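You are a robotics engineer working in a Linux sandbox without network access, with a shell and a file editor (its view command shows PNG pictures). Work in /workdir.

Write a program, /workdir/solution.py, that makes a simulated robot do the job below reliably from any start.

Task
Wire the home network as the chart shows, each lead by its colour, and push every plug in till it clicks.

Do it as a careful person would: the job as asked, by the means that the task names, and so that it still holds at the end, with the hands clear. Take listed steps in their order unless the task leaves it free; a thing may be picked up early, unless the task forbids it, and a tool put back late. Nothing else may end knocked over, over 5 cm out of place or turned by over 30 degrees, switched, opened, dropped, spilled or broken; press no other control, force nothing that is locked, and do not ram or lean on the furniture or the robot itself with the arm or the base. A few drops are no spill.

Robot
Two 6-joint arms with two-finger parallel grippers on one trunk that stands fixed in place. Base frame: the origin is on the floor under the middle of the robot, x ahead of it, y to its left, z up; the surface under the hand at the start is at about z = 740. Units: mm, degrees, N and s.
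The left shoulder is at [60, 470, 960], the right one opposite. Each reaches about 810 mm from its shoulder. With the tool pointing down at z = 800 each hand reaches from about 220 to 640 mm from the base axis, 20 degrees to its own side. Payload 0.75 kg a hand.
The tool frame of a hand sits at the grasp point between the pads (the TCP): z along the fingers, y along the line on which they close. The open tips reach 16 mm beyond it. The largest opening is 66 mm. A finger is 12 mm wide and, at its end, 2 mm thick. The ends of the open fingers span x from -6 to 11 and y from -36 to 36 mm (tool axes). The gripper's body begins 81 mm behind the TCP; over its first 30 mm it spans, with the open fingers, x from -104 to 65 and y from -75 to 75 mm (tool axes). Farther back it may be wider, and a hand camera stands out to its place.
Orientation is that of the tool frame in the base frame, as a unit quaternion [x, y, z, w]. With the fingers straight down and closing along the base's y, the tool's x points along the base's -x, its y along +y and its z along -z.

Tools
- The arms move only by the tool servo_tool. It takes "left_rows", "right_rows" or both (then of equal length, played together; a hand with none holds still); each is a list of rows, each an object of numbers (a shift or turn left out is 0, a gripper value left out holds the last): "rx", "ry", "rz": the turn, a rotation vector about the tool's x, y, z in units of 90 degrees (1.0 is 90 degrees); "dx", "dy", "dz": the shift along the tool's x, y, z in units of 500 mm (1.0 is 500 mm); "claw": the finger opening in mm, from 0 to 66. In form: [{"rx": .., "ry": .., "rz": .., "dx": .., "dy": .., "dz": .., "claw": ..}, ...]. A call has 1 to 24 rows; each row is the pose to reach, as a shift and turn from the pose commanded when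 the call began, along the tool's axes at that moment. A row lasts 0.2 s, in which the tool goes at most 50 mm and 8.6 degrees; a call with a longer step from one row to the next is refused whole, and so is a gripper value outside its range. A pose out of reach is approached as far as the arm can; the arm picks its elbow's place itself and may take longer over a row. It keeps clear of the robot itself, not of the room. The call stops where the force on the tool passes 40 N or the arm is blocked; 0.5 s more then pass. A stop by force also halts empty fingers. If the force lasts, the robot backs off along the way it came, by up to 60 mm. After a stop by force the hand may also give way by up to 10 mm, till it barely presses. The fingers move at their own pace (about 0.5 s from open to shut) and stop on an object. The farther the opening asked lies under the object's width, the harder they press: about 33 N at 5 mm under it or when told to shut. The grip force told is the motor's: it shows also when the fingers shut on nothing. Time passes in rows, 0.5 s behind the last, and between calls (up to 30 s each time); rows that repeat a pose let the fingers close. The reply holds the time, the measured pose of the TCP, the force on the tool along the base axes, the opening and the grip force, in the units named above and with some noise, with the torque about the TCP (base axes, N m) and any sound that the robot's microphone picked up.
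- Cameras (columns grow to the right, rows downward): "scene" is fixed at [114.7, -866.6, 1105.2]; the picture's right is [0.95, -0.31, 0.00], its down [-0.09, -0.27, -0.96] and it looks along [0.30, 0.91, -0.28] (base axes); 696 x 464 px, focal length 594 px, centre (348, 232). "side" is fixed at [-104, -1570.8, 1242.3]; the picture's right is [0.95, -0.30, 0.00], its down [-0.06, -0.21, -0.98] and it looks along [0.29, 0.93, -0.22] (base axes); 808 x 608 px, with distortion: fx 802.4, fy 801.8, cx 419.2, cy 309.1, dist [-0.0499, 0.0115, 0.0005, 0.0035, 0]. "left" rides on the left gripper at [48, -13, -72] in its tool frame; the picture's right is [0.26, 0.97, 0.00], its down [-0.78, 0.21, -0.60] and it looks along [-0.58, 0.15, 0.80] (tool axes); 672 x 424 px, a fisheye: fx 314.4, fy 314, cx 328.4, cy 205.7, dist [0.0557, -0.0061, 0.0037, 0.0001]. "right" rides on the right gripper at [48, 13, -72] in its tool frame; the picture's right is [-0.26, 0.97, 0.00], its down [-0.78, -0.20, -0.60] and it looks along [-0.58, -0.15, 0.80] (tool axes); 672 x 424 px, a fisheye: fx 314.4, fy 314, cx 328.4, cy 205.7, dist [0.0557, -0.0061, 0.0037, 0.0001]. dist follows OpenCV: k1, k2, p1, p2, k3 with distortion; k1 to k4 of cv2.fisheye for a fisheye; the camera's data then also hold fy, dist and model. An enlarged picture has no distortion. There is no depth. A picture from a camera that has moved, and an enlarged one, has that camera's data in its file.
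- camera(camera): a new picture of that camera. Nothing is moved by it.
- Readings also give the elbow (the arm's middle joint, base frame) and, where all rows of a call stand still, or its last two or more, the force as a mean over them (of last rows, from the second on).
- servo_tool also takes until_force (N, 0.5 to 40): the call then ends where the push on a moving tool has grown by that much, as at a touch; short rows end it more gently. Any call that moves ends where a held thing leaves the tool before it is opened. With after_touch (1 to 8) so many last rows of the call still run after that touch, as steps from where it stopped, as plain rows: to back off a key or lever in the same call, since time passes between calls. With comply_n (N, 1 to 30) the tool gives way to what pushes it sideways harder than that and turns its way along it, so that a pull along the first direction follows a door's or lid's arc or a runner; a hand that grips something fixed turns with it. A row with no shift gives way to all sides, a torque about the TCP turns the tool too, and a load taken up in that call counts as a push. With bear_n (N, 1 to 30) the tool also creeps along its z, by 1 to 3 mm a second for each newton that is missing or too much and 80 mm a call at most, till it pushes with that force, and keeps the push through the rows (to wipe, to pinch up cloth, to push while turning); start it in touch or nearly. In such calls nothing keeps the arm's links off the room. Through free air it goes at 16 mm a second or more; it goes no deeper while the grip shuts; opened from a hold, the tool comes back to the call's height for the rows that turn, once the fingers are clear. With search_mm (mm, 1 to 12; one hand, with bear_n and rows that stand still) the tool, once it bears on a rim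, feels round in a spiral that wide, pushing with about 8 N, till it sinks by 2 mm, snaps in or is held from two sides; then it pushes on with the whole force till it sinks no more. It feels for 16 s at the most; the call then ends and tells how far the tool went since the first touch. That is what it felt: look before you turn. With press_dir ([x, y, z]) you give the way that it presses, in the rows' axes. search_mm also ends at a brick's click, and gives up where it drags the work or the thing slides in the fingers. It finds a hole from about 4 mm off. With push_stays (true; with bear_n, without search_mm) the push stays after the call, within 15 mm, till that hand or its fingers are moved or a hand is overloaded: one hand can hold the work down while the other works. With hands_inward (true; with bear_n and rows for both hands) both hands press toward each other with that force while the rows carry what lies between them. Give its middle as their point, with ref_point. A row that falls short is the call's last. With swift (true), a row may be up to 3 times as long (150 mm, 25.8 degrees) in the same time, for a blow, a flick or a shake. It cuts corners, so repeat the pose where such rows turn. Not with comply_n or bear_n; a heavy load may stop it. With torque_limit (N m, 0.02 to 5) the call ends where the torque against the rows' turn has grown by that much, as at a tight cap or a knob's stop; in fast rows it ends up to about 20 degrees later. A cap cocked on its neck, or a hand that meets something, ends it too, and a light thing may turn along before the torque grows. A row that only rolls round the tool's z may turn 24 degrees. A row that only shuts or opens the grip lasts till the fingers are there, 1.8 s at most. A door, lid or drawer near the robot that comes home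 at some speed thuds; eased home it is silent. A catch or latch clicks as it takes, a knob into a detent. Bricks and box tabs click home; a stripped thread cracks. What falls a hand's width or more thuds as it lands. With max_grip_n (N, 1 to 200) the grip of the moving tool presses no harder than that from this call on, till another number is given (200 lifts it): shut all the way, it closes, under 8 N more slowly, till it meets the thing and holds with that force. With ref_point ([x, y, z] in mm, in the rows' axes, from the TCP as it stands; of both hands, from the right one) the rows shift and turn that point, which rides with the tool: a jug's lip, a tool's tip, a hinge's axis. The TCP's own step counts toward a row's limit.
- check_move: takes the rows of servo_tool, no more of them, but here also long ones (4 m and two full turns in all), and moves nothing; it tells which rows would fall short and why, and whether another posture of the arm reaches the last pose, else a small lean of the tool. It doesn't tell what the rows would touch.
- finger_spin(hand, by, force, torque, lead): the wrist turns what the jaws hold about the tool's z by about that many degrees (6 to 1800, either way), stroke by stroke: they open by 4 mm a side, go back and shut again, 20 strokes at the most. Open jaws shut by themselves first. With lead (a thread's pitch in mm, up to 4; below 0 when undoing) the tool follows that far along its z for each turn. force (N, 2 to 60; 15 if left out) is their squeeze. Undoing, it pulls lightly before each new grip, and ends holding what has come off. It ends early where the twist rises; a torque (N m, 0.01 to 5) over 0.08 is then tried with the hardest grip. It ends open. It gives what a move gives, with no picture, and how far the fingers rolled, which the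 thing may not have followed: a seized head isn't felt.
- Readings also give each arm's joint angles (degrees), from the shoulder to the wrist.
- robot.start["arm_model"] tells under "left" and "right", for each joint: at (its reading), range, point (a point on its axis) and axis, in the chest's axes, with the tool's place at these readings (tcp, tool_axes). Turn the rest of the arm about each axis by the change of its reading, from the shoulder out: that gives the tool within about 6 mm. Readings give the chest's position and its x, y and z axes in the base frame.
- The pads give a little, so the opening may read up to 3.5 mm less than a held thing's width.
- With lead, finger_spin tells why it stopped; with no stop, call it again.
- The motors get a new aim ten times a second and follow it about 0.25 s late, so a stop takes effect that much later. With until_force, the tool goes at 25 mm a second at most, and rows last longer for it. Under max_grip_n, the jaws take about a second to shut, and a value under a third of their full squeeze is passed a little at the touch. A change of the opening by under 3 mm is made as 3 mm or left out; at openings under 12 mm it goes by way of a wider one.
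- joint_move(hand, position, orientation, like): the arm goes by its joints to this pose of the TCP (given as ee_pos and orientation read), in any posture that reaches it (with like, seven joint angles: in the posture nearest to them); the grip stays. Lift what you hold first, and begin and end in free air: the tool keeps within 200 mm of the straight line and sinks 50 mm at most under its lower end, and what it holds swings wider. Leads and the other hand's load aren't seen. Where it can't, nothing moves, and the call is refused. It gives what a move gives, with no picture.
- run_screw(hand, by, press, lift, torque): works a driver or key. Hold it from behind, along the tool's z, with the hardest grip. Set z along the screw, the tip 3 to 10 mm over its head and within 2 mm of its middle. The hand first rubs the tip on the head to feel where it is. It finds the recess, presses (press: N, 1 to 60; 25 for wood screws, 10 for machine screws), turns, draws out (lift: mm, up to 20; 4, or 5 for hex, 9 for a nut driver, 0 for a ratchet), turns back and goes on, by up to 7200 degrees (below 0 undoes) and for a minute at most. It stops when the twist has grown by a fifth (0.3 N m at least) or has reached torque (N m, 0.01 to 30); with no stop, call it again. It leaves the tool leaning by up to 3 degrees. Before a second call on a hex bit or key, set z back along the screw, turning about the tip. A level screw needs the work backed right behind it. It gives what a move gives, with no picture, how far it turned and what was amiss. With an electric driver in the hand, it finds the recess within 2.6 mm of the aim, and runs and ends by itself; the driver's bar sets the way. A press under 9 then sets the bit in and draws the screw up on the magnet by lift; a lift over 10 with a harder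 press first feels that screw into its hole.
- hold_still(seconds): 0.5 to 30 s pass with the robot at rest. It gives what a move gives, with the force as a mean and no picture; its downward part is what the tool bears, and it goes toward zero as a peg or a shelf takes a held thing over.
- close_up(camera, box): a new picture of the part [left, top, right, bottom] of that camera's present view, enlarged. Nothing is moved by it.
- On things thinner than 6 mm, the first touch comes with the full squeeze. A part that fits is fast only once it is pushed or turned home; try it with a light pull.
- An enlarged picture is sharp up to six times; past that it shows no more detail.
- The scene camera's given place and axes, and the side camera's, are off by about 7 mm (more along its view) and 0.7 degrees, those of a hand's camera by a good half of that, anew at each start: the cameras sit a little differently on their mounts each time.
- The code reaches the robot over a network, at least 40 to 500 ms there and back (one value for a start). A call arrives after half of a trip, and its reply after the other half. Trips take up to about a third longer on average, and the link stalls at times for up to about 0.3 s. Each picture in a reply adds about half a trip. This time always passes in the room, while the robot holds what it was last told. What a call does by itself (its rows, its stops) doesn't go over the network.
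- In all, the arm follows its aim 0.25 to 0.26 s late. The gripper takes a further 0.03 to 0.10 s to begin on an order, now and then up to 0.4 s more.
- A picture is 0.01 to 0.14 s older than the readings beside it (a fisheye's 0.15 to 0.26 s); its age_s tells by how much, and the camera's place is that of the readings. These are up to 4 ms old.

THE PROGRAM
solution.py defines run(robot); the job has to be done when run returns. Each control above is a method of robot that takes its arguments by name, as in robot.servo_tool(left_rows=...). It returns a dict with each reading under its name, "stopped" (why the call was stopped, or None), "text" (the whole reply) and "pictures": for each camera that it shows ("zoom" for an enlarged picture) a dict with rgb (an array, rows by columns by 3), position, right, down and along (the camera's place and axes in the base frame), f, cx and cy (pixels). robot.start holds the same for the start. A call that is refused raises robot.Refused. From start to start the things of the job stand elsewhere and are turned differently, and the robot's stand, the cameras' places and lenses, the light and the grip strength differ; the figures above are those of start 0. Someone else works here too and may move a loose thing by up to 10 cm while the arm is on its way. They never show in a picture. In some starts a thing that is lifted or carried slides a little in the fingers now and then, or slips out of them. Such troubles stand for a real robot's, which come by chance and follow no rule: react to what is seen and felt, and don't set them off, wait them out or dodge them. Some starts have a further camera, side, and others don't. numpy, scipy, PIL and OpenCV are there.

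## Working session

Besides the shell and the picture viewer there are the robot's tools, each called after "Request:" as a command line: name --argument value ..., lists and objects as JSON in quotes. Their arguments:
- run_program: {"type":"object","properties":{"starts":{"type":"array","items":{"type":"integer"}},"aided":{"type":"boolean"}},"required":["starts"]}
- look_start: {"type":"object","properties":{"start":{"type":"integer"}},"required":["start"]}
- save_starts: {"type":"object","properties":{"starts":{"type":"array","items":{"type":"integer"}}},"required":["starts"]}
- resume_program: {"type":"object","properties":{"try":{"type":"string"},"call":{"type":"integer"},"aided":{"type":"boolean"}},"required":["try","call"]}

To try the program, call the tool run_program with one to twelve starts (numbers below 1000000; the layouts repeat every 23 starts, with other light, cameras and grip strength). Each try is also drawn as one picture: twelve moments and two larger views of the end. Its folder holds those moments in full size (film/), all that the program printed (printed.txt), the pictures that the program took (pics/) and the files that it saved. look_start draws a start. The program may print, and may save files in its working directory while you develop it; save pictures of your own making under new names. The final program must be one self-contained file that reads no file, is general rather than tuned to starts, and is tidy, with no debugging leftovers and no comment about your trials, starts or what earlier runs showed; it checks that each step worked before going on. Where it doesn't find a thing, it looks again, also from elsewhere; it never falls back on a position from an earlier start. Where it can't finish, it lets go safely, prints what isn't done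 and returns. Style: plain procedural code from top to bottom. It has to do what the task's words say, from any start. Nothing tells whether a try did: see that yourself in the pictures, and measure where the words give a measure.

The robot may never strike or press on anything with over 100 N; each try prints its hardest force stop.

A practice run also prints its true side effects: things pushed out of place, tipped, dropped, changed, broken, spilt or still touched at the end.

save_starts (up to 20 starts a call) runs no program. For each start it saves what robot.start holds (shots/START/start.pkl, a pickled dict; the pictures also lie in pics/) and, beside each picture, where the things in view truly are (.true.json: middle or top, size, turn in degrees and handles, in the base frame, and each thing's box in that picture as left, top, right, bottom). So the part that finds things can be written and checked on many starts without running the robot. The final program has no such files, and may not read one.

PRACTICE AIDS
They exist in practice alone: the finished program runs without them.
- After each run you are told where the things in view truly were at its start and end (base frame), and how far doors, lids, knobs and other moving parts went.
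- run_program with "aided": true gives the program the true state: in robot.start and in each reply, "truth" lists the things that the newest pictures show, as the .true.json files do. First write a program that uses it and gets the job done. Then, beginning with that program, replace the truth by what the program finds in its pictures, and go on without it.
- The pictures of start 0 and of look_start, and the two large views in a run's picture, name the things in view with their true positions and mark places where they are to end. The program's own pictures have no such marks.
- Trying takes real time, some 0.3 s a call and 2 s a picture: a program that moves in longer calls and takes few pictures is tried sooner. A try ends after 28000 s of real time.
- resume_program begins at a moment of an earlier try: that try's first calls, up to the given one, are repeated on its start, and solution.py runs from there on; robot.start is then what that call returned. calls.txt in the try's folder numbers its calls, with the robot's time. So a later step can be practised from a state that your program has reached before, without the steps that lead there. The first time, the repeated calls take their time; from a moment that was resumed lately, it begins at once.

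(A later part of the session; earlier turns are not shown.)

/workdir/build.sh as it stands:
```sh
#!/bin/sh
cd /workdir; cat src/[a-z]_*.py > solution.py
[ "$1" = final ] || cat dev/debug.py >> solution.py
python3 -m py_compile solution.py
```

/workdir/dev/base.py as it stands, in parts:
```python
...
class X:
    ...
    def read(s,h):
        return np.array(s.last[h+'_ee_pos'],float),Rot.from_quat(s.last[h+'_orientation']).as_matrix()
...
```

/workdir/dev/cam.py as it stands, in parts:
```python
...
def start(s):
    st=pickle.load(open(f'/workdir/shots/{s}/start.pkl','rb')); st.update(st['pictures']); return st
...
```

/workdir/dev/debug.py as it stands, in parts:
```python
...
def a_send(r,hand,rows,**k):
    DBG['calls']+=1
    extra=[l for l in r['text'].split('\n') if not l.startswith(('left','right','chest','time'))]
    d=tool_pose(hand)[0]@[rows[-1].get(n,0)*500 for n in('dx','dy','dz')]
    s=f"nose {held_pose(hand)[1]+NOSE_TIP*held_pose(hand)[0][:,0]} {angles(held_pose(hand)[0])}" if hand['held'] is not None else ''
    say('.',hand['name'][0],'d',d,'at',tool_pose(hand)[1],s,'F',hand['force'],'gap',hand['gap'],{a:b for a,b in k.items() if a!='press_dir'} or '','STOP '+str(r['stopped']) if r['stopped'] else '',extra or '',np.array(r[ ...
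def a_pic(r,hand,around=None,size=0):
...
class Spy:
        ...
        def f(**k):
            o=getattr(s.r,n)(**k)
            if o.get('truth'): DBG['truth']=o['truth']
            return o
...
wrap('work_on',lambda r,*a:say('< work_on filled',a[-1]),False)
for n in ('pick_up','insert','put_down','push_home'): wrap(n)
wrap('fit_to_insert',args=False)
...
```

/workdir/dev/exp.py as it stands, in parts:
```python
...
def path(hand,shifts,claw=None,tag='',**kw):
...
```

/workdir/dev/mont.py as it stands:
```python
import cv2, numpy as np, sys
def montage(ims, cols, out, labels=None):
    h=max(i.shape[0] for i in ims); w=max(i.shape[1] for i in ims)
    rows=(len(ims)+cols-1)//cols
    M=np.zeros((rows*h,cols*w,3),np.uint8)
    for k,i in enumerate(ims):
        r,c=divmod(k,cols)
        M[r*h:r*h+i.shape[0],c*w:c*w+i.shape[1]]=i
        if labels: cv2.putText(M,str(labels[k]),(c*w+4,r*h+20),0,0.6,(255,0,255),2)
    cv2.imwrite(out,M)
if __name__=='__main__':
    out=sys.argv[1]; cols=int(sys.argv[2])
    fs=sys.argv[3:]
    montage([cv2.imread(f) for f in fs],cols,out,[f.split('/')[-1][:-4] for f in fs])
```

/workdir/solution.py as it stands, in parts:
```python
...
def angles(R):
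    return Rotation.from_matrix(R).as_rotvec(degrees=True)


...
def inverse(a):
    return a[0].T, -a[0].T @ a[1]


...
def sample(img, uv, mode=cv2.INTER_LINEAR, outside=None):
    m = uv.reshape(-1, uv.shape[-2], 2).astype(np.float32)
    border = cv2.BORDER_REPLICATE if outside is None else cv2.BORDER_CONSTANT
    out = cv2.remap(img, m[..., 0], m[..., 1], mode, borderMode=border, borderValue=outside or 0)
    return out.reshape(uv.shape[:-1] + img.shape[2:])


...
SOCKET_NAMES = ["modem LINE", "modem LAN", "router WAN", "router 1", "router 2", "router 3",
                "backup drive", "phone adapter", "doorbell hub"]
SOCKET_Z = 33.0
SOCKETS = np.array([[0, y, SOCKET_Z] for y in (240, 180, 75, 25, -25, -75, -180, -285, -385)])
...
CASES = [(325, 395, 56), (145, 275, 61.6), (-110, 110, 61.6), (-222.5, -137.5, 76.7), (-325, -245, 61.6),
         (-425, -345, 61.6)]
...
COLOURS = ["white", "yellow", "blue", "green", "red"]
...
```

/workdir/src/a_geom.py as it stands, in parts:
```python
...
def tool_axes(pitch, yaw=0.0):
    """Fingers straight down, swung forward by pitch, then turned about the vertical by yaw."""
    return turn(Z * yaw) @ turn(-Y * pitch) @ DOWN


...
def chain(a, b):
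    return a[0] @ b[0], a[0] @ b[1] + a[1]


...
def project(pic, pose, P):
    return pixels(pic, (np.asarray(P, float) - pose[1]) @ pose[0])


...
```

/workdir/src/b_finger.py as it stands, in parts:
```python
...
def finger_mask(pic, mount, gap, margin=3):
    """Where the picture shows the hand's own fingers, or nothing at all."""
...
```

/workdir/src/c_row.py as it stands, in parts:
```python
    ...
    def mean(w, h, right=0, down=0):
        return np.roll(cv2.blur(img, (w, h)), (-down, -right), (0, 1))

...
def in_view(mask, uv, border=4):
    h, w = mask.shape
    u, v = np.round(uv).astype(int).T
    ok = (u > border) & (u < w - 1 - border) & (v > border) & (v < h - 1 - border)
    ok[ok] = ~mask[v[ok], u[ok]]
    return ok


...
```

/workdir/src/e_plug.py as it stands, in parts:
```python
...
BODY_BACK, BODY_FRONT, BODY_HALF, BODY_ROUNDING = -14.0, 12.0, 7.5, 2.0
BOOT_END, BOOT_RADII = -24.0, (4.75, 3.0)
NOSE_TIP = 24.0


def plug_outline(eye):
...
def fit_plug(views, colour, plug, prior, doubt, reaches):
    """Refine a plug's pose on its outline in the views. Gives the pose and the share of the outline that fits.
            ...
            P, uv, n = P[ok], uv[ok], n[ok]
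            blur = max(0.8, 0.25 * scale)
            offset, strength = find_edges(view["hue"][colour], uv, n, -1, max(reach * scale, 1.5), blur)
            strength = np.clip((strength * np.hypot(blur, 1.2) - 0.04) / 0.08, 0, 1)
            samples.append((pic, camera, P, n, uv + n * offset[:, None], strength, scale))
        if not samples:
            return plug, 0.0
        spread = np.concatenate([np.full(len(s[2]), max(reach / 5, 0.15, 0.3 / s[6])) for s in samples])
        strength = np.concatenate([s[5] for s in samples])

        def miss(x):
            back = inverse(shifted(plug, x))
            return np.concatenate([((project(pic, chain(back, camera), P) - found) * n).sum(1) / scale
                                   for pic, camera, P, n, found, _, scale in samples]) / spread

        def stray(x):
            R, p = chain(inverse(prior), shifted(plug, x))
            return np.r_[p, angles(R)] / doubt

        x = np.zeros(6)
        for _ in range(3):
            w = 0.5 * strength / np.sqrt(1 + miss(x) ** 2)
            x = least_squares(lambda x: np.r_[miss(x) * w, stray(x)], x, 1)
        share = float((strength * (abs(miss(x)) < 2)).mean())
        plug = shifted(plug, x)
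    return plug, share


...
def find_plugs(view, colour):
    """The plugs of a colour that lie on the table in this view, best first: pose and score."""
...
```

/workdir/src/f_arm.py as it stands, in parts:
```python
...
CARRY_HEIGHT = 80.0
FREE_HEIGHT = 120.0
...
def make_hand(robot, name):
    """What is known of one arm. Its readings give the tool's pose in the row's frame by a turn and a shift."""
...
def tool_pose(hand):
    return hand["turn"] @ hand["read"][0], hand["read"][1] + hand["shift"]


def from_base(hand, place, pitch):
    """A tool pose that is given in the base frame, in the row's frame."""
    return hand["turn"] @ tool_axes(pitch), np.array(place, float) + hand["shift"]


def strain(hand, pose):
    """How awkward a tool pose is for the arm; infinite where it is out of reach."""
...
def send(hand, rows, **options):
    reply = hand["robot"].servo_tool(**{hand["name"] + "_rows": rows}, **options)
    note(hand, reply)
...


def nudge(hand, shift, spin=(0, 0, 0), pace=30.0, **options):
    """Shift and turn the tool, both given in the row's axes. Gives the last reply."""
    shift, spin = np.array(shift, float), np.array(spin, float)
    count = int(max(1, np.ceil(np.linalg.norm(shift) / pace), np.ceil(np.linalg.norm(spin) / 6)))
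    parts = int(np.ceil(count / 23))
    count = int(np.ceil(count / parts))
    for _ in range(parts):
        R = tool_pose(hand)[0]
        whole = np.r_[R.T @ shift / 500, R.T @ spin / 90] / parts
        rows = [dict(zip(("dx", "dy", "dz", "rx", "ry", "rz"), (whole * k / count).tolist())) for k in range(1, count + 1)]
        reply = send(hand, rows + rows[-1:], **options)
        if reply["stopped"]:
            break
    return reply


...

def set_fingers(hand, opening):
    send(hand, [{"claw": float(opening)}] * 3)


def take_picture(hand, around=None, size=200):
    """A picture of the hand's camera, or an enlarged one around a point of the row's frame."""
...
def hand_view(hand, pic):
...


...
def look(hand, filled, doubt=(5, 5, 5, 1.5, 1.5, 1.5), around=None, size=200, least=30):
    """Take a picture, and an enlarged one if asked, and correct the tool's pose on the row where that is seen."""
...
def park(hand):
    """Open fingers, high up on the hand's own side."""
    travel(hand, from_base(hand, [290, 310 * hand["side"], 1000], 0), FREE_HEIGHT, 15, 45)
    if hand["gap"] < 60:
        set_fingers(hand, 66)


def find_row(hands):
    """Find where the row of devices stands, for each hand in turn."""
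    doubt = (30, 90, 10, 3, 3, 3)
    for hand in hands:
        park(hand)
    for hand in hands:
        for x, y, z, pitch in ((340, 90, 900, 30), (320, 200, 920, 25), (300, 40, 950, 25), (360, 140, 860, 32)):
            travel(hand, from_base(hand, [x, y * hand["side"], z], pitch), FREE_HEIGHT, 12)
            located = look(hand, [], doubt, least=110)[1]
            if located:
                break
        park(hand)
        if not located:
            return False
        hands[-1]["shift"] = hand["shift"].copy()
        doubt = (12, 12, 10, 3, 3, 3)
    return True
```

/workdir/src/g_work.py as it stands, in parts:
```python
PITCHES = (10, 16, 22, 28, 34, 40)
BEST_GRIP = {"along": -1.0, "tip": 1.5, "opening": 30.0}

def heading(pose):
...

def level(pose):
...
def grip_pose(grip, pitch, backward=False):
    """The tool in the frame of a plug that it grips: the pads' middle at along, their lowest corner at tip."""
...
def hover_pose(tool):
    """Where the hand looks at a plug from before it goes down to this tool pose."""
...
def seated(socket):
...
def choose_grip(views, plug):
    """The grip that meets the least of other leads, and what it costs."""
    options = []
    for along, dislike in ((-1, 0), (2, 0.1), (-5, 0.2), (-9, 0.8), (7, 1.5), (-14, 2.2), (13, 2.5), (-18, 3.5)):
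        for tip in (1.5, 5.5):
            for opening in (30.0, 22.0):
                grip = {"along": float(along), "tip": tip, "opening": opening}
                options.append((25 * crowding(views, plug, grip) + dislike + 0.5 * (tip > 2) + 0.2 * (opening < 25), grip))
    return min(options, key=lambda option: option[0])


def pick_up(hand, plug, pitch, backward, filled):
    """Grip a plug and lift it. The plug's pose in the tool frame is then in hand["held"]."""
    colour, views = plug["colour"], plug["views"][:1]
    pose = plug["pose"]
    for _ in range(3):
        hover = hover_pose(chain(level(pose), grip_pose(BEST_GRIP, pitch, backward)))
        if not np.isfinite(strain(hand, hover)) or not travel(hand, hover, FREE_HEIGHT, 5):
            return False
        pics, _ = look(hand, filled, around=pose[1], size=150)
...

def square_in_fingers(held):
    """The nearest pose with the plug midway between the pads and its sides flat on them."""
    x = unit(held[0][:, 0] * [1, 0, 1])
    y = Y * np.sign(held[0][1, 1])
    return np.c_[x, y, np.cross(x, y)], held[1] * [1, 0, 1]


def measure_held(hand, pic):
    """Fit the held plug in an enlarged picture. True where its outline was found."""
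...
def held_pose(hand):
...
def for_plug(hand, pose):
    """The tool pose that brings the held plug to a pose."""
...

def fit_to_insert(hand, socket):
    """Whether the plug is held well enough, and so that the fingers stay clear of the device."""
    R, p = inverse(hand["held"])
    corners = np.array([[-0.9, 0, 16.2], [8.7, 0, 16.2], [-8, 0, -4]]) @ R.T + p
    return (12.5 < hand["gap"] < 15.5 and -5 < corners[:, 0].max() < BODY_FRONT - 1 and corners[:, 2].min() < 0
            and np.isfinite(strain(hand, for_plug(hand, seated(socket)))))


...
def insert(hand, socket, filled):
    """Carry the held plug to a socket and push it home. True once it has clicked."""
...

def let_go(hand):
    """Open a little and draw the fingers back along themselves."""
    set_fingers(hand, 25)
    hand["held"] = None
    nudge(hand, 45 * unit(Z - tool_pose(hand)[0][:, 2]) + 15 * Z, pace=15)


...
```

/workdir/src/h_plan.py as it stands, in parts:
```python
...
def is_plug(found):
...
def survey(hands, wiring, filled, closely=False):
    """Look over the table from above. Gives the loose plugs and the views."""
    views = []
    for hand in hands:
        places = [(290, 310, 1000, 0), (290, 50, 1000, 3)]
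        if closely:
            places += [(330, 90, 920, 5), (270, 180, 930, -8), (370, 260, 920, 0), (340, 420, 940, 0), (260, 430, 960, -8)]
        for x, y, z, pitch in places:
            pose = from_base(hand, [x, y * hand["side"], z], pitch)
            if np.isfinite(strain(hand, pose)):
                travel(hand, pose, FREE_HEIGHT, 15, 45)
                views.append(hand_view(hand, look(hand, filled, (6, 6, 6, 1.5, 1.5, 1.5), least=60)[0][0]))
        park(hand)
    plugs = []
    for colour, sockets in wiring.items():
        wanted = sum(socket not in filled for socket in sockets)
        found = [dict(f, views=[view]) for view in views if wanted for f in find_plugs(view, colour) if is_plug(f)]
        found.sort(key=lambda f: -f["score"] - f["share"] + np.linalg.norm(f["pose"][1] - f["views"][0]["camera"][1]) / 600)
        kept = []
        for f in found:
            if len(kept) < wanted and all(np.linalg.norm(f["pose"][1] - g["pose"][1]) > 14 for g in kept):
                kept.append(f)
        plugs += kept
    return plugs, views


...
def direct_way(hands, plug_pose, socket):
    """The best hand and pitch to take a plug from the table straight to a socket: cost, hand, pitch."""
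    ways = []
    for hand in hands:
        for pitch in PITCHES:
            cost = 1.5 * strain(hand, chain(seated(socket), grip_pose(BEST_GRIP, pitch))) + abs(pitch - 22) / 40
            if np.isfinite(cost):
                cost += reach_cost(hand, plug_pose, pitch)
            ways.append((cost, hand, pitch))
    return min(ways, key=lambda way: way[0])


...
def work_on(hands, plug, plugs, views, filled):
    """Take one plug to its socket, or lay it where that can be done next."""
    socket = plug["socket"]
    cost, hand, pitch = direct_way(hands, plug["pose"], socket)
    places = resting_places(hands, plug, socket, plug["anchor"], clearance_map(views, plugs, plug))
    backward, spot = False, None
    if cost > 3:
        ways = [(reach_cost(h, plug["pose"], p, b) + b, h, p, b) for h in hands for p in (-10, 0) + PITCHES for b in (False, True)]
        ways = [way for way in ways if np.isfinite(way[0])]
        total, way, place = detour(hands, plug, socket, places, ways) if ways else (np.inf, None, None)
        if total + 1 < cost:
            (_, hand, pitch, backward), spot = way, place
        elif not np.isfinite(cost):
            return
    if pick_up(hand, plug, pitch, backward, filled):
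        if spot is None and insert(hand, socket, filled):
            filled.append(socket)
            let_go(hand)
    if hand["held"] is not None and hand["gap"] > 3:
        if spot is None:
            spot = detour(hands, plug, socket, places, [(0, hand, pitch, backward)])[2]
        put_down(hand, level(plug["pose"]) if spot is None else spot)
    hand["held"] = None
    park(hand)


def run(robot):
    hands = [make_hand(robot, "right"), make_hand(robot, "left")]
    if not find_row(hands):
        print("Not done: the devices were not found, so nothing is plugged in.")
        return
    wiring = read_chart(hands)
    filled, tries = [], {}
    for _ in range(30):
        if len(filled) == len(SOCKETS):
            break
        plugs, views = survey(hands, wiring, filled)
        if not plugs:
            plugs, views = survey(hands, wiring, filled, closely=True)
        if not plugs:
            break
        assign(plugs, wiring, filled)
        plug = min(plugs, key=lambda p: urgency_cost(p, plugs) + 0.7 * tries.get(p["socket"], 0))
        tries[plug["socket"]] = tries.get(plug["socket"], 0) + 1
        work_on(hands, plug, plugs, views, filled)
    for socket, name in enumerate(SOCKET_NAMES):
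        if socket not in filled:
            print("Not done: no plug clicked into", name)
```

View /workdir/viz/a.png

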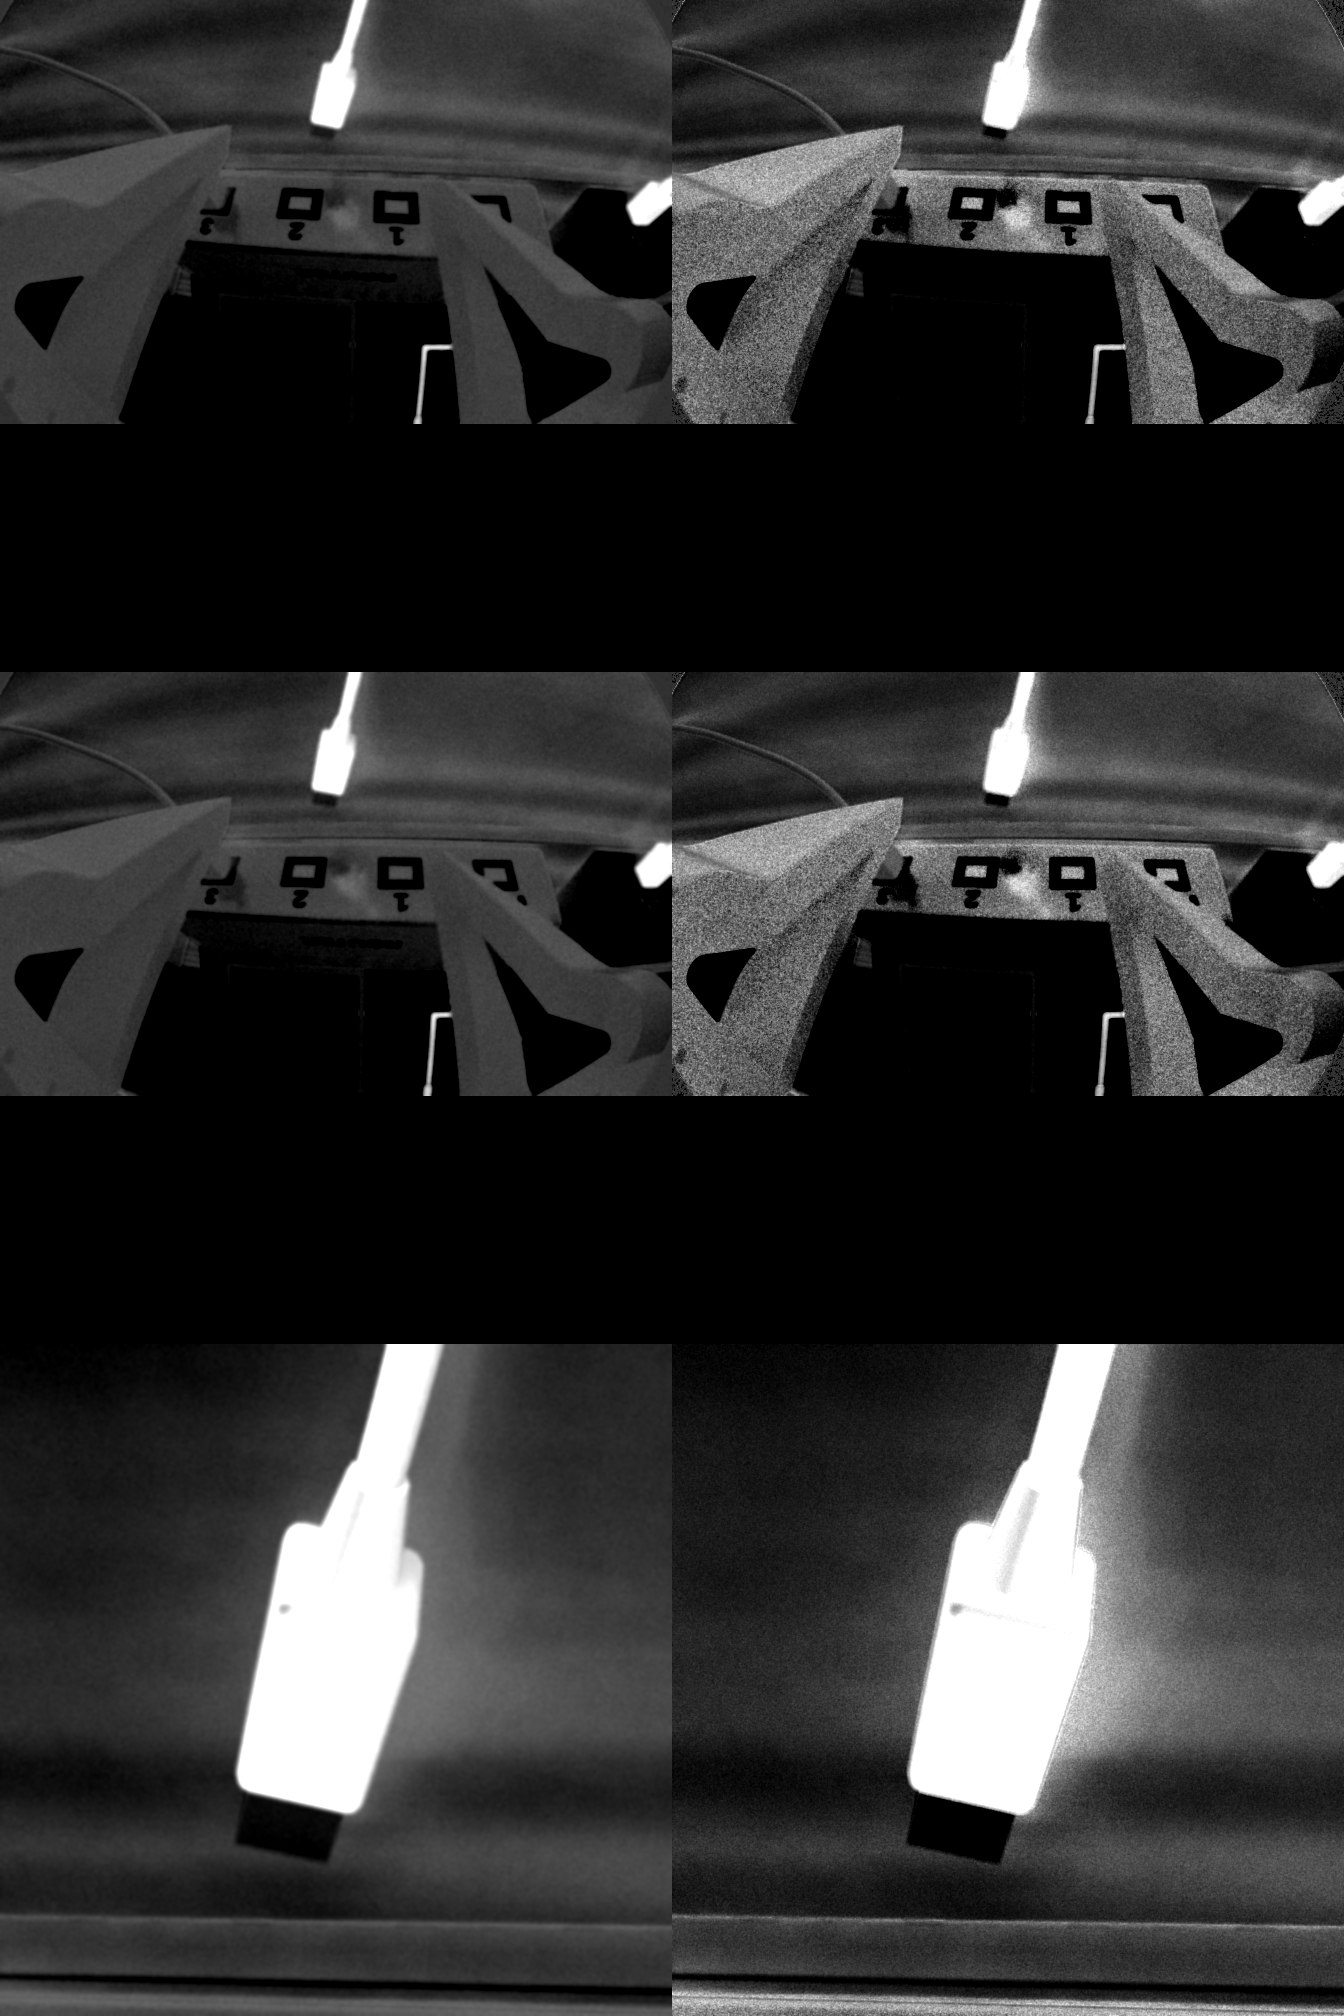

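```bash
cd /workdir && python3 - <<'EOF'
import sys; sys.path.insert(0,'/workdir/dev')
from tlib import *
class R_: pass
r=R_(); r.start=start(0)
hands=[make_hand(r,'right'),make_hand(r,'left')]
for h in hands:
  pic=r.start['pictures'][h['name']]; m=finger_mask(pic,h['mount'],66)
  for (x,y,z,p,yaw) in [(400,190,1020,58,22),(420,130,1000,55,10),(380,220,1060,60,20),(440,100,1040,50,0),(430,120,980,62,10),(400,60,950,25,0)]:
    pose=(tool_axes(p,-yaw*h['side']),np.array([x,y*h['side'],z])+h['shift'])
    cam=chain(pose,h['mount']); out=[]
    for cx,cy in ((753,-24),(706,201),(788,161),(763,70),(780,-100)):
        P=np.array([[cx+0.45*dz,cy+dy,873+dz] for dy in np.linspace(-190,80,10) for dz in (0,15,30)])+h['shift']
        uv=project(pic,cam,P); out.append((round(in_view(m,uv).mean(),2),uv.mean(0).astype(int).tolist()))
    print(h['name'],x,y,z,p,yaw,round(strain(h,pose),2),out)
EOF
```

```text
right 400 190 1020 58 22 0.01 [(np.float64(1.0), [318, 97]), (np.float64(1.0), [456, 73]), (np.float64(1.0), [413, 90]), (np.float64(1.0), [372, 91]), (np.float64(1.0), [268, 110])]
right 420 130 1000 55 10 0.0 [(np.float64(1.0), [339, 113]), (np.float64(1.0), [494, 80]), (np.float64(0.97), [448, 100]), (np.float64(1.0), [400, 104]), (np.float64(1.0), [289, 129])]
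right 380 220 1060 60 20 0.0 [(np.float64(1.0), [334, 63]), (np.float64(1.0), [465, 42]), (np.float64(1.0), [423, 60]), (np.float64(1.0), [385, 59]), (np.float64(1.0), [287, 76])]
right 440 100 1040 50 0 0.0 [(np.float64(1.0), [359, 98]), (np.float64(1.0), [521, 54]), (np.float64(1.0), [478, 83]), (np.float64(1.0), [423, 87]), (np.float64(1.0), [311, 117])]
right 430 120 980 62 10 0.22 [(np.float64(1.0), [328, 97]), (np.float64(1.0), [490, 62]), (np.float64(1.0), [442, 80]), (np.float64(1.0), [391, 85]), (np.float64(1.0), [276, 113])]
right 400 60 950 25 0 0.0 [(np.float64(1.0), [370, 280]), (np.float64(0.2), [529, 235]), (np.float64(0.4), [489, 260]), (np.float64(0.7), [434, 269]), (np.float64(1.0), [324, 293])]
left 400 190 1020 58 22 0.01 [(np.float64(1.0), [244, 88]), (np.float64(1.0), [376, 98]), (np.float64(1.0), [355, 110]), (np.float64(1.0), [298, 96]), (np.float64(1.0), [216, 89])]
left 420 130 1000 55 10 0.0 [(np.float64(1.0), [211, 99]), (np.float64(1.0), [364, 118]), (np.float64(1.0), [333, 127]), (np.float64(1.0), [272, 111]), (np.float64(1.0), [176, 98])]
left 380 220 1060 60 20 0.0 [(np.float64(1.0), [233, 57]), (np.float64(1.0), [357, 61]), (np.float64(1.0), [339, 76]), (np.float64(1.0), [284, 64]), (np.float64(1.0), [206, 59])]
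left 440 100 1040 50 0 0.0 [(np.float64(1.0), [185, 79]), (np.float64(1.0), [349, 102]), (np.float64(1.0), [310, 115]), (np.float64(1.0), [250, 94]), (np.float64(1.0), [144, 78])]
left 430 120 980 62 10 0.22 [(np.float64(1.0), [218, 79]), (np.float64(1.0), [378, 106]), (np.float64(1.0), [345, 110]), (np.float64(1.0), [282, 92]), (np.float64(1.0), [181, 77])]
left 400 60 950 25 0 0.0 [(np.float64(0.5), [175, 262]), (np.float64(1.0), [336, 286]), (np.float64(1.0), [297, 293]), (np.float64(0.8), [239, 278]), (np.float64(0.23), [133, 255])]
```

```bash
cd /workdir && python3 - <<'EOF'
import re
def sub(path,a,b,n=1):
    s=open(path).read(); assert s.count(a)>=1,(path,a); open(path,'w').write(s.replace(a,b) if n==0 else s.replace(a,b,n))
# plug fit tolerance
sub('src/e_plug.py','''        strength = np.concatenate([s[5] for s in samples])

''','''        strength = np.concatenate([s[5] for s in samples])
        leeway = np.concatenate([np.full(len(s[2]), 0.3 + 0.9 / s[6]) for s in samples])

''')
sub('src/e_plug.py','share = float((strength * (abs(miss(x)) < 2)).mean())','share = float((strength * (abs(miss(x)) * spread < leeway)).mean())')
# arm
sub('src/f_arm.py','''def from_base(hand, place, pitch):
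    """A tool pose that is given in the base frame, in the row's frame."""
    return hand["turn"] @ tool_axes(pitch), np.array(place, float) + hand["shift"]
''','''def lookout(hand, x, y, z, pitch, yaw=0):
    """A tool pose given in the base frame, y toward the hand's own side and yaw away from it, in the row's frame."""
    return hand["turn"] @ tool_axes(pitch, -yaw * hand["side"]), np.array([x, y * hand["side"], z]) + hand["shift"]
''')
s=open('src/f_arm.py').read()
a=s.index('def nudge('); b=s.index('def set_fingers(')
s=s[:a]+'''def follow(hand, ends, pace):
    """Move the tool in one call through the ends (shift and turn, in the row's axes). False where it was stopped."""
    R = tool_pose(hand)[0]
    rows, last = [], np.zeros(6)
    for end in ends:
        count = int(max(1, np.ceil(np.linalg.norm((end - last)[:3]) / pace), np.ceil(np.linalg.norm((end - last)[3:]) / 6)))
        for x in np.linspace(last, end, count + 1)[1:]:
            rows.append(dict(zip(("dx", "dy", "dz", "rx", "ry", "rz"), np.r_[x[:3] @ R / 500, x[3:] @ R / 90].tolist())))
        last = end
    return not send(hand, rows + rows[-1:])["stopped"]


def nudge(hand, shift, spin=(0, 0, 0), pace=30.0):
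    """Shift and turn the tool, both given in the row's axes. False where it was stopped."""
    parts = int(max(np.linalg.norm(shift) / pace, np.linalg.norm(spin) / 6) / 22) + 1
    return all(follow(hand, [np.r_[shift, spin] / parts], pace) for _ in range(parts))


def offset_to(hand, pose):
    R, p = tool_pose(hand)
    return pose[1] - p, angles(pose[0] @ R.T)


def go(hand, pose, within, tries=3, pace=30.0):
    """Bring the tool near a pose, making up for the joints' give. False where it was stopped."""
    for k in range(tries):
        shift, spin = offset_to(hand, pose)
        if np.linalg.norm(spin) < max(1.0, within / 3):
            if np.linalg.norm(shift) < within:
                break
            spin = spin * (k == 0)
        if not nudge(hand, shift, spin, pace):
            return False
    return True


def swing(hand, shift, spin, back):
    """A small move that arrives from the side back. The joints' friction then leaves the same lag each time."""
    pace = max(9.0, np.linalg.norm(shift + back) / 12)
    return follow(hand, [np.r_[shift + back, spin], np.r_[shift, spin]], pace)


def approach(hand, pose, back, within, tries=4):
    """Bring the tool exactly to a pose that is near, arriving from the side back. False where it was stopped."""
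    for k in range(tries):
        shift, spin = offset_to(hand, pose)
        askew = k == 0 or np.linalg.norm(spin) > 1.3
        if not askew and np.linalg.norm(shift) < within:
            break
        if not swing(hand, shift, spin * askew, back):
            return False
    return True


def travel(hand, pose, height, within=6.0, pace=40.0):
    """Go to a pose without sinking under height on the way there. False where it was stopped."""
    R, p = tool_pose(hand)
    if p[2] < height - 12 and not go(hand, (R, np.r_[p[:2], height]), 12, 2, min(pace, 20)):
        return False
    if pose[1][2] < height - 12 and not go(hand, (pose[0], np.r_[pose[1][:2], height]), 12, 2, pace):
        return False
    return go(hand, pose, within, 3, pace)


'''+s[b:]
s=s.replace('from_base(hand, [290, 310 * hand["side"], 1000], 0)','lookout(hand, 290, 310, 1000, 0)')
s=s.replace('''        for x, y, z, pitch in ((340, 90, 900, 30), (320, 200, 920, 25), (300, 40, 950, 25), (360, 140, 860, 32)):
            travel(hand, from_base(hand, [x, y * hand["side"], z], pitch), FREE_HEIGHT, 12)
''','''        for place in ((340, 90, 900, 30), (320, 200, 920, 25), (300, 40, 950, 25), (360, 140, 860, 32)):
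            travel(hand, lookout(hand, *place), FREE_HEIGHT, 12)
''')
s=s.rstrip('\n')+'''


def chart_order(pic, camera):
    """The colours of the eight coloured lead ends on the chart, from left to right; None where they don't show."""
    y, z = np.arange(480, -480, -1.5)[None], np.arange(250, 50, -2.0)[:, None]
    votes = {}
    for slope in (-0.08, 0, 0.08):
        plane = np.stack(np.broadcast_arrays(190 + 0.45 * z, y, z + slope * y), -1)
        img = cv2.blur(sample(pic["rgb"], project(pic, camera, plane), outside=0).astype(np.float32), (1, 3)) + 8
        paper = cv2.morphologyEx(img, cv2.MORPH_CLOSE, np.ones((1, 15), np.uint8))
        r, g, b = np.moveaxis(img / paper, 2, 0)
        ink = np.array([np.minimum(r, g) - b, b - np.maximum(r, g), 1.5 * (g - np.maximum(r, b)), r - np.maximum(g, b)])
        strength = ink.max(0) * (paper.min(2) > 0.6 * paper.max(2))
        peaks = (strength > 0.16) & (strength == cv2.dilate(strength, np.ones((1, 11), np.uint8)))
        for line, ends in zip(ink.argmax(0), peaks):
            if np.bincount(line[ends], minlength=4).tolist() == [2] * 4:
                order = tuple(COLOURS[1 + k] for k in line[ends])
                votes[order] = votes.get(order, 0) + 1
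    best = max(votes, key=votes.get, default=None)
    return best if best and votes[best] >= max(5, 0.8 * sum(votes.values())) else None


def read_chart(hands):
    """For each lead colour its sockets. The chart lists the sockets in the row's own order; white takes the first."""
    for place in ((400, 190, 1020, 58, 22), (440, 100, 1040, 50, 0), (430, 120, 980, 62, 10)):
        for hand in hands:
            travel(hand, lookout(hand, *place), FREE_HEIGHT, 15)
            pic = take_picture(hand)
            order = chart_order(pic, chain(tool_pose(hand), hand["mount"]))
            park(hand)
            if order:
                return {c: [k for k, end in enumerate(("white",) + order) if end == c] for c in COLOURS}
    return None


'''
open('src/f_arm.py','w').write(s)

s=open('src/g_work.py').read()
s=s.replace('''PITCHES = (10, 16, 22, 28, 34, 40)
BEST_GRIP = {"along": -1.0, "tip": 1.5, "opening": 30.0}''','''PITCHES = (20, 25, 30, 35, 40)
BEST_GRIP = {"along": -3.0, "tip": 1.5, "opening": 30.0}''')
s=s.replace('((-1, 0), (2, 0.1), (-5, 0.2), (-9, 0.8), (7, 1.5), (-14, 2.2), (13, 2.5), (-18, 3.5))','((-3, 0), (-0.5, 0.2), (-6, 0.2), (-9, 0.8), (3, 1.4), (7, 1.6), (-14, 2.2), (13, 2.5), (-18, 3.5))')
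a=s.index('def pick_up('); b=s.index('def square_in_fingers(')
s=s[:a]+'''def hover_over(hand, plug, pitch, backward, filled):
    """Look at a plug from just above it. Gives it as it is now seen, or None where it is no longer there."""
    for _ in range(3):
        colour, pose = plug["colour"], plug["pose"]
        hover = hover_pose(chain(level(pose), grip_pose(BEST_GRIP, pitch, backward)))
        if not np.isfinite(strain(hand, hover)) or not travel(hand, hover, FREE_HEIGHT, 7):
            return None
        wide, close = (hand_view(hand, pic) for pic in look(hand, filled, around=pose[1], size=150)[0])
        near = [f for view in (close, wide) for f in find_plugs(view, colour)
                if is_plug(f) and np.linalg.norm(f["pose"][1] - pose[1]) < 45]
        if not near:
            return None
        found = max(near, key=lambda f: f["score"] + f["share"] - np.linalg.norm(f["pose"][1] - pose[1]) / 40)["pose"]
        if np.linalg.norm(found[1] - pose[1]) < 12 and abs(heading(chain(inverse(pose), found))) < 15:
            found = fit_plug([close], colour, found, level(found), np.array([5, 5, 1.5, 5, 4, 8]), (2.0, 1.2, 0.7, 0.7))[0]
            return {"colour": colour, "pose": found, "views": [wide]}
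        plug = {"colour": colour, "pose": found}
    return None


def close_on(hand, colour, pose, tool, opening):
    """Bring the open fingers down to a tool pose, with a last look at the plug on the way, and shut them on it."""
    R, p = tool
    if not np.isfinite(strain(hand, tool)):
        return False
    set_fingers(hand, opening)
    if not approach(hand, (R, p + 22 * Z), 22 * Z, 1.5):
        return False
    close = hand_view(hand, take_picture(hand, pose[1], 180))
    again, share = fit_plug([close], colour, pose, pose, np.array([2.5, 2.5, 0.7, 3, 2, 3]), (3.0, 1.5, 0.7, 0.7))
    if share < 0.35:
        return False
    p = p + (again[1] - pose[1]) * [1, 1, 0]
    if not swing(hand, p + 1.5 * Z - tool_pose(hand)[1], np.zeros(3), 38 * Z):
        return False
    for _ in range(2):
        above = tool_pose(hand)[1][2] - p[2]
        if above > 1.0 and not nudge(hand, -min(above, 5) * Z):
            return False
    expected = chain(inverse(tool_pose(hand)), again)
    set_fingers(hand, 0)
    if not 4 < hand["gap"] < 16.5:
        set_fingers(hand, opening)
        return False
    hand["held"], hand["colour"] = square_in_fingers(expected), colour
    return True


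def pick_up(hand, plug, pitch, backward, filled):
    """Grip a plug and lift it. The plug's pose in the tool frame is then in hand["held"]."""
    seen = hover_over(hand, plug, pitch, backward, filled)
    if seen is None:
        return False
    pose = seen["pose"]
    grip = choose_grip(seen["views"], seen)[1]
    R, p = level(pose)
    tool = chain((R, p + max(pose[1][2] - BODY_HALF - 1, 0) * Z), grip_pose(grip, pitch, backward))
    if not close_on(hand, plug["colour"], pose, tool, grip["opening"]):
        return False
    out = R[:, 0] * (-25 if grip["along"] < -4 else 0)
    return follow(hand, [np.r_[out + 14 * Z, 0, 0, 0], np.r_[out + 62 * Z, 0, 0, 0]], 12)


'''+s[b:]
a=s.index('def fit_to_insert(')
s=s[:a]+'''def nose(hand):
    R, p = held_pose(hand)
    return p + NOSE_TIPS[hand["colour"]] * R[:, 0]


def fit_to_insert(hand, socket):
    """Whether the plug is held well enough, and so that the fingers stay clear of the device."""
    R, p = tool = for_plug(hand, seated(socket))
    front = np.linspace([-0.9, 0, 16.2], [-29, 0, -60], 30) @ R.T + p
    top = next(top for y0, y1, top in CASES if y0 < SOCKETS[socket, 1] < y1)
    lowest = min(front[0, 2], (R @ [8.7, 0, 16.2] + p)[2])
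    return (12.5 < hand["gap"] < 15.5 and front[front[:, 2] < top, 0].max() < -3.5 and front[0, 0] > -18
            and lowest < SOCKET_Z and np.isfinite(strain(hand, tool)))


def line_up(hand, socket):
    """Bring the nose just in front of the socket, each time from straight ahead of it."""
    for gap in (6.0, 3.0, 2.5, 2.5, 2.5, 2.5, 2.5):
        error = SOCKETS[socket] - gap * X - nose(hand)
        if gap < 3 and abs(error[0]) < 2 and np.linalg.norm(error[1:]) < 0.6:
            break
        if not swing(hand, error, np.zeros(3), -28 * X):
            return False
    return True


def press(hand, force, **options):
    """Push the held plug toward the row with a force. True where it was heard to click."""
    way = (X @ tool_pose(hand)[0]).tolist()
    reply = send(hand, [{}] * 6, bear_n=force, press_dir=way, **options)
    return any(word in str(reply.get("heard", "")) for word in ("snap", "click"))


def push_home(hand, search):
    """Push the lined-up plug in, step by step harder, till it clicks. Gives up while it stands on the rim."""
    if search and press(hand, 10, search_mm=3):
        return True
    for force in (8, 13, 18, 24, 30, 30):
        if press(hand, force, comply_n=3):
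            return True
        if hand["gap"] < 10 or nose(hand)[0] < (1.5 if force < 13 else 3.2):
            return False
    return False


def insert(hand, socket, filled):
    """Carry the held plug to a socket and push it home. True once it has clicked."""
    def before(gap, above=0.0):
        return for_plug(hand, (np.eye(3), SOCKETS[socket] + [-NOSE_TIPS[hand["colour"]] - gap, 0, above]))

    if not travel(hand, before(45, 28), CARRY_HEIGHT, 8, 25):
        return False
    pics, _ = look(hand, filled, around=held_pose(hand)[1], size=170)
    if not (measure_held(hand, pics[1]) and fit_to_insert(hand, socket)):
        return False
    for attempt in range(4):
        if not approach(hand, before(13), -28 * X, 2.0):
            return False
        pics, _ = look(hand, filled, (2, 2, 2, 0.6, 0.6, 0.6), (held_pose(hand)[1] + SOCKETS[socket]) / 2, 200)
        if not (measure_held(hand, pics[1]) and fit_to_insert(hand, socket)):
            return False
        if np.linalg.norm(angles(held_pose(hand)[0])) > 2 and not approach(hand, before(13), -28 * X, 2.0):
            return False
        if not line_up(hand, socket):
            return False
        if push_home(hand, attempt > 0):
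            return True
        if hand["gap"] < 10 or not nudge(hand, -X * (max(nose(hand)[0], 0) + 22), pace=6):
            return False
    return False


def let_go(hand, opening, back):
    """Open the fingers, draw them back a little and lift them clear."""
    set_fingers(hand, opening)
    hand["held"] = None
    follow(hand, [np.r_[back + 4 * Z, 0, 0, 0], np.r_[back + 60 * Z, 0, 0, 0]], 10)


def put_down(hand, spot):
    """Lay the held plug on the table at a pose."""
    R, p = for_plug(hand, spot)
    lowest = min((R @ [x, 0, 16.2])[2] for x in (-0.9, 8.7)) + p[2]
    p = p + Z * max(1.0, 2.0 - lowest)
    if travel(hand, (R, p + 25 * Z), CARRY_HEIGHT, 6, 25):
        go(hand, (R, p), 2.0, 3, 10)
    let_go(hand, 28, np.zeros(3))


def seat_of(hand, colour, socket, filled):
    """Look at a socket from above. Gives the pose of the plug in it (None if there is none), and whether that is sure."""
    home = seated(socket)
    for pitch in (15, 25, 35):
        pose = (tool_axes(pitch), home[1] + [-35, 0, 85])
        if np.isfinite(strain(hand, pose)):
            break
    travel(hand, pose, FREE_HEIGHT - 5, 8)
    pics, located = look(hand, filled, around=home[1], size=150)
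    view = dict(hand_view(hand, pics[1]), **{k: v for k, v in hand_view(hand, pics[0]).items() if k == "none"})
    return view, located

'''
s=s[:s.index('def seat_of(')]
open('src/g_work.py','w').write(s)
sub('src/e_plug.py','NOSE_TIP = 24.0\n','NOSE_TIP = 24.0\nNOSE_TIPS = {colour: NOSE_TIP - 3 * (colour == "white") for colour in COLOURS}\n')
s=open('src/h_plan.py').read()
s=s.replace('''        for x, y, z, pitch in places:
            pose = from_base(hand, [x, y * hand["side"], z], pitch)
''','''        for place in places:
            pose = lookout(hand, *place)
''')
s=s.replace('for p in (-10, 0) + PITCHES','for p in (-10, 0, 10) + PITCHES')
s=s.replace('abs(pitch - 22) / 40','abs(pitch - 25) / 40')
s=s.replace('            let_go(hand)\n','            let_go(hand, 32, -18 * X)\n')
s=s.replace('''    wiring = read_chart(hands)
''','''    wiring = read_chart(hands)
    if wiring is None:
        print("Not done: the chart could not be read, so nothing is plugged in.")
        return
''')
s=s.replace('''    for socket, name in enumerate(SOCKET_NAMES):''','''    for socket in filled:
        hand = hands[int(SOCKETS[socket, 1] - hands[0]["shift"][1] > 0)]
        pose = (tool_axes(22), seated(socket)[1] + [-30, 0, 85])
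        hand["colour"] = next(c for c in wiring if socket in wiring[c])
        if hand is not locals().get("last", hand):
            park(last)
        last = hand
        travel(hand, pose, FREE_HEIGHT - 5, 8)
        look(hand, filled, around=seated(socket)[1], size=150)
    for hand in hands:
        park(hand)
    for socket, name in enumerate(SOCKET_NAMES):''')
open('src/h_plan.py','w').write(s)
s=open('dev/debug.py').read()
s=s.replace("held_pose(hand)[1]+NOSE_TIP*held_pose(hand)[0][:,0]","nose(hand)")
s=s.replace("if not l.startswith(('left','right','chest','time'))]","if not l.startswith(('left','right','chest','time','stops so far','stopped in'))]")
s=s.replace("'STOP '+str(r['stopped'])","'STOP '+str(r['stopped'])[:110]")
s=s.replace("for n in ('pick_up','insert','put_down','push_home')","for n in ('pick_up','insert','put_down','push_home')")
open('dev/debug.py','w').write(s)
EOF
./build.sh && grep -n "from_base\|depth_in\|\[\"stopped\"\]" solution.py
```

```text
633:    return not send(hand, rows + rows[-1:])["stopped"]
```

Request:
run_program --starts '[0,3,10,34]' --aided true

```text
start 0: the program ran to its end; ended at 1395 s after 803 calls; force stops 1, the hardest at 40 N; side effects: none; picture: runs/011_start0/film.png
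truly, at the start (base frame, mm): yellow lead middle [361.0, 80.0, 743.0]; yellow plug middle [474.0, 135.0, 747.0], turned -90.0 degrees; yellow plug middle [474.0, 25.0, 747.0], turned -90.0 degrees; blue lead middle [301.0, -324.0, 743.0]; blue plug middle [418.0, -279.0, 747.0], turned -95.0 degrees; blue plug middle [409.0, -389.0, 747.0], turned -95.0 degrees; green lead middle [292.0, 174.0, 744.0]; green plug middle [409.0, 217.0, 747.0], turned -96.0 degrees; green plug middle [398.0, 107.0, 748.0], turned -96.0 degrees; red lead middle [318.0, -196.0, 743.0]; red plug middle [392.0, -96.0, 747.0], turned -63.0 degrees; red plug middle [443.0, -193.0, 747.0], turned -63.0 degrees; white lead middle [402.0, 345.0, 748.0]; white plug middle [440.0, 271.0, 747.0], turned -82.0 degrees
truly, at the end (base frame, mm): yellow lead middle [444.0, 96.0, 779.0]; yellow plug middle [513.0, 214.0, 774.0], turned -88.0 degrees; yellow plug middle [513.0, 109.0, 773.0], turned -88.0 degrees; blue lead middle [406.0, -60.0, 753.0]; blue plug middle [390.0, -3.0, 751.0], turned -41.0 degrees; blue plug middle [513.0, -145.0, 773.0], turned -91.0 degrees; green lead middle [413.0, 5.0, 762.0]; green plug middle [513.0, 11.0, 773.0], turned -92.0 degrees; green plug middle [447.0, 91.0, 754.0], turned -49.0 degrees; red lead middle [436.0, -197.0, 758.0]; red plug middle [513.0, -41.0, 773.0], turned -88.0 degrees; red plug middle [513.0, -350.0, 773.0], turned -90.0 degrees; white lead middle [430.0, 339.0, 755.0]; white plug middle [512.0, 275.0, 773.0], turned -90.0 degrees
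Not done: no plug clicked into router 1
Not done: no plug clicked into phone adapter

start 3: the program ran to its end; ended at 1318 s after 864 calls; force stops 0; side effects: none; picture: runs/011_start3/film.png
truly, at the start (base frame, mm): yellow lead middle [305.0, 39.0, 743.0]; yellow plug middle [428.0, 62.0, 747.0], turned -106.0 degrees; yellow plug middle [399.0, -44.0, 747.0], turned -106.0 degrees; blue lead middle [283.0, -154.0, 743.0]; blue plug middle [400.0, -182.0, 747.0], turned -129.0 degrees; blue plug middle [356.0, -247.0, 747.0], turned -114.0 degrees; green lead middle [347.0, 200.0, 743.0]; green plug middle [469.0, 230.0, 747.0], turned -102.0 degrees; green plug middle [445.0, 122.0, 747.0], turned -102.0 degrees; red lead middle [332.0, -165.0, 744.0]; red plug middle [434.0, -93.0, 747.0], turned -81.0 degrees; red plug middle [453.0, -207.0, 747.0], turned -84.0 degrees; white lead middle [400.0, 350.0, 748.0]; white plug middle [436.0, 278.0, 747.0], turned -83.0 degrees
truly, at the end (base frame, mm): yellow lead middle [404.0, 161.0, 753.0]; yellow plug middle [513.0, 215.0, 772.0], turned -90.0 degrees; yellow plug middle [513.0, 110.0, 773.0], turned -91.0 degrees; blue lead middle [418.0, -83.0, 756.0]; blue plug middle [382.0, -91.0, 753.0], turned -96.0 degrees; blue plug middle [513.0, -145.0, 773.0], turned -91.0 degrees; green lead middle [365.0, -196.0, 770.0]; green plug middle [513.0, -250.0, 773.0], turned -91.0 degrees; green plug middle [378.0, -60.0, 761.0], turned 138.0 degrees; red lead middle [437.0, -196.0, 755.0]; red plug middle [513.0, -41.0, 773.0], turned -88.0 degrees; red plug middle [513.0, -350.0, 773.0], turned -91.0 degrees; white lead middle [429.0, 340.0, 755.0]; white plug middle [510.0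, 276.0, 773.0], turned -93.0 degrees
Not done: no plug clicked into router 1
Not done: no plug clicked into router 2

start 10: the program ran to its end; ended at 1488 s after 947 calls; force stops 0; side effects: none; picture: runs/011_start10/film.png
truly, at the start (base frame, mm): yellow lead middle [339.0, 67.0, 744.0]; yellow plug middle [416.0, 157.0, 747.0], turned -72.0 degrees; yellow plug middle [470.0, 59.0, 747.0], turned -70.0 degrees; blue lead middle [292.0, -230.0, 745.0]; blue plug middle [409.0, -175.0, 748.0], turned -92.0 degrees; blue plug middle [398.0, -309.0, 747.0], turned -100.0 degrees; green lead middle [333.0, 55.0, 743.0]; green plug middle [451.0, 117.0, 747.0], turned -83.0 degrees; green plug middle [439.0, 6.0, 747.0], turned -85.0 degrees; red lead middle [323.0, -220.0, 743.0]; red plug middle [409.0, -131.0, 747.0], turned -71.0 degrees; red plug middle [449.0, -233.0, 747.0], turned -70.0 degrees; white lead middle [414.0, 357.0, 748.0]; white plug middle [478.0, 300.0, 747.0], turned -88.0 degrees
truly, at the end (base frame, mm): yellow lead middle [403.0, 157.0, 755.0]; yellow plug middle [513.0, 215.0, 773.0], turned -89.0 degrees; yellow plug middle [513.0, 109.0, 773.0], turned -88.0 degrees; blue lead middle [357.0, -119.0, 754.0]; blue plug middle [305.0, -161.0, 751.0], turned 167.0 degrees; blue plug middle [513.0, -145.0, 773.0], turned -90.0 degrees; green lead middle [400.0, 48.0, 753.0]; green plug middle [445.0, -14.0, 751.0], turned -122.0 degrees; green plug middle [513.0, 11.0, 773.0], turned -92.0 degrees; red lead middle [436.0, -196.0, 758.0]; red plug middle [513.0, -41.0, 773.0], turned -88.0 degrees; red plug middle [513.0, -350.0, 773.0], turned -90.0 degrees; white lead middle [430.0, 336.0, 755.0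]; white plug middle [512.0, 275.0, 773.0], turned -90.0 degrees
Not done: no plug clicked into router 1
Not done: no plug clicked into phone adapter

start 34: the program ran to its end; ended at 1391 s after 906 calls; force stops 34, the hardest at 56 N; side effects: none; picture: runs/011_start34/film.png
truly, at the start (base frame, mm): yellow lead middle [346.0, 72.0, 743.0]; yellow plug middle [434.0, 154.0, 747.0], turned -78.0 degrees; yellow plug middle [477.0, 47.0, 747.0], turned -77.0 degrees; blue lead middle [312.0, -270.0, 743.0]; blue plug middle [398.0, -179.0, 747.0], turned -69.0 degrees; blue plug middle [437.0, -282.0, 747.0], turned -69.0 degrees; green lead middle [322.0, 172.0, 744.0]; green plug middle [444.0, 216.0, 747.0], turned -92.0 degrees; green plug middle [423.0, 101.0, 748.0], turned -98.0 degrees; red lead middle [261.0, 31.0, 744.0]; red plug middle [381.0, 72.0, 748.0], turned -97.0 degrees; red plug middle [364.0, -37.0, 747.0], turned -94.0 degrees; white lead middle [404.0, 448.0, 748.0]; white plug middle [448.0, 368.0, 747.0], turned -92.0 degrees
truly, at the end (base frame, mm): yellow lead middle [402.0, 263.0, 755.0]; yellow plug middle [513.0, 315.0, 773.0], turned -90.0 degrees; yellow plug middle [513.0, 210.0, 773.0], turned -90.0 degrees; blue lead middle [475.0, 148.0, 799.0]; blue plug middle [511.0, 161.0, 773.0], turned -93.0 degrees; blue plug middle [443.0, 272.0, 750.0], turned 13.0 degrees; green lead middle [444.0, 24.0, 765.0]; green plug middle [513.0, 110.0, 773.0], turned -91.0 degrees; green plug middle [485.0, 10.0, 749.0], turned -25.0 degrees; red lead middle [446.0, -98.0, 755.0]; red plug middle [513.0, 60.0, 773.0], turned -91.0 degrees; red plug middle [513.0, -250.0, 773.0], turned -91.0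 degrees; white lead middle [430.0, 441.0, 756.0]; white plug middle [511.0, 375.0, 774.0], turned -90.0 degrees
```

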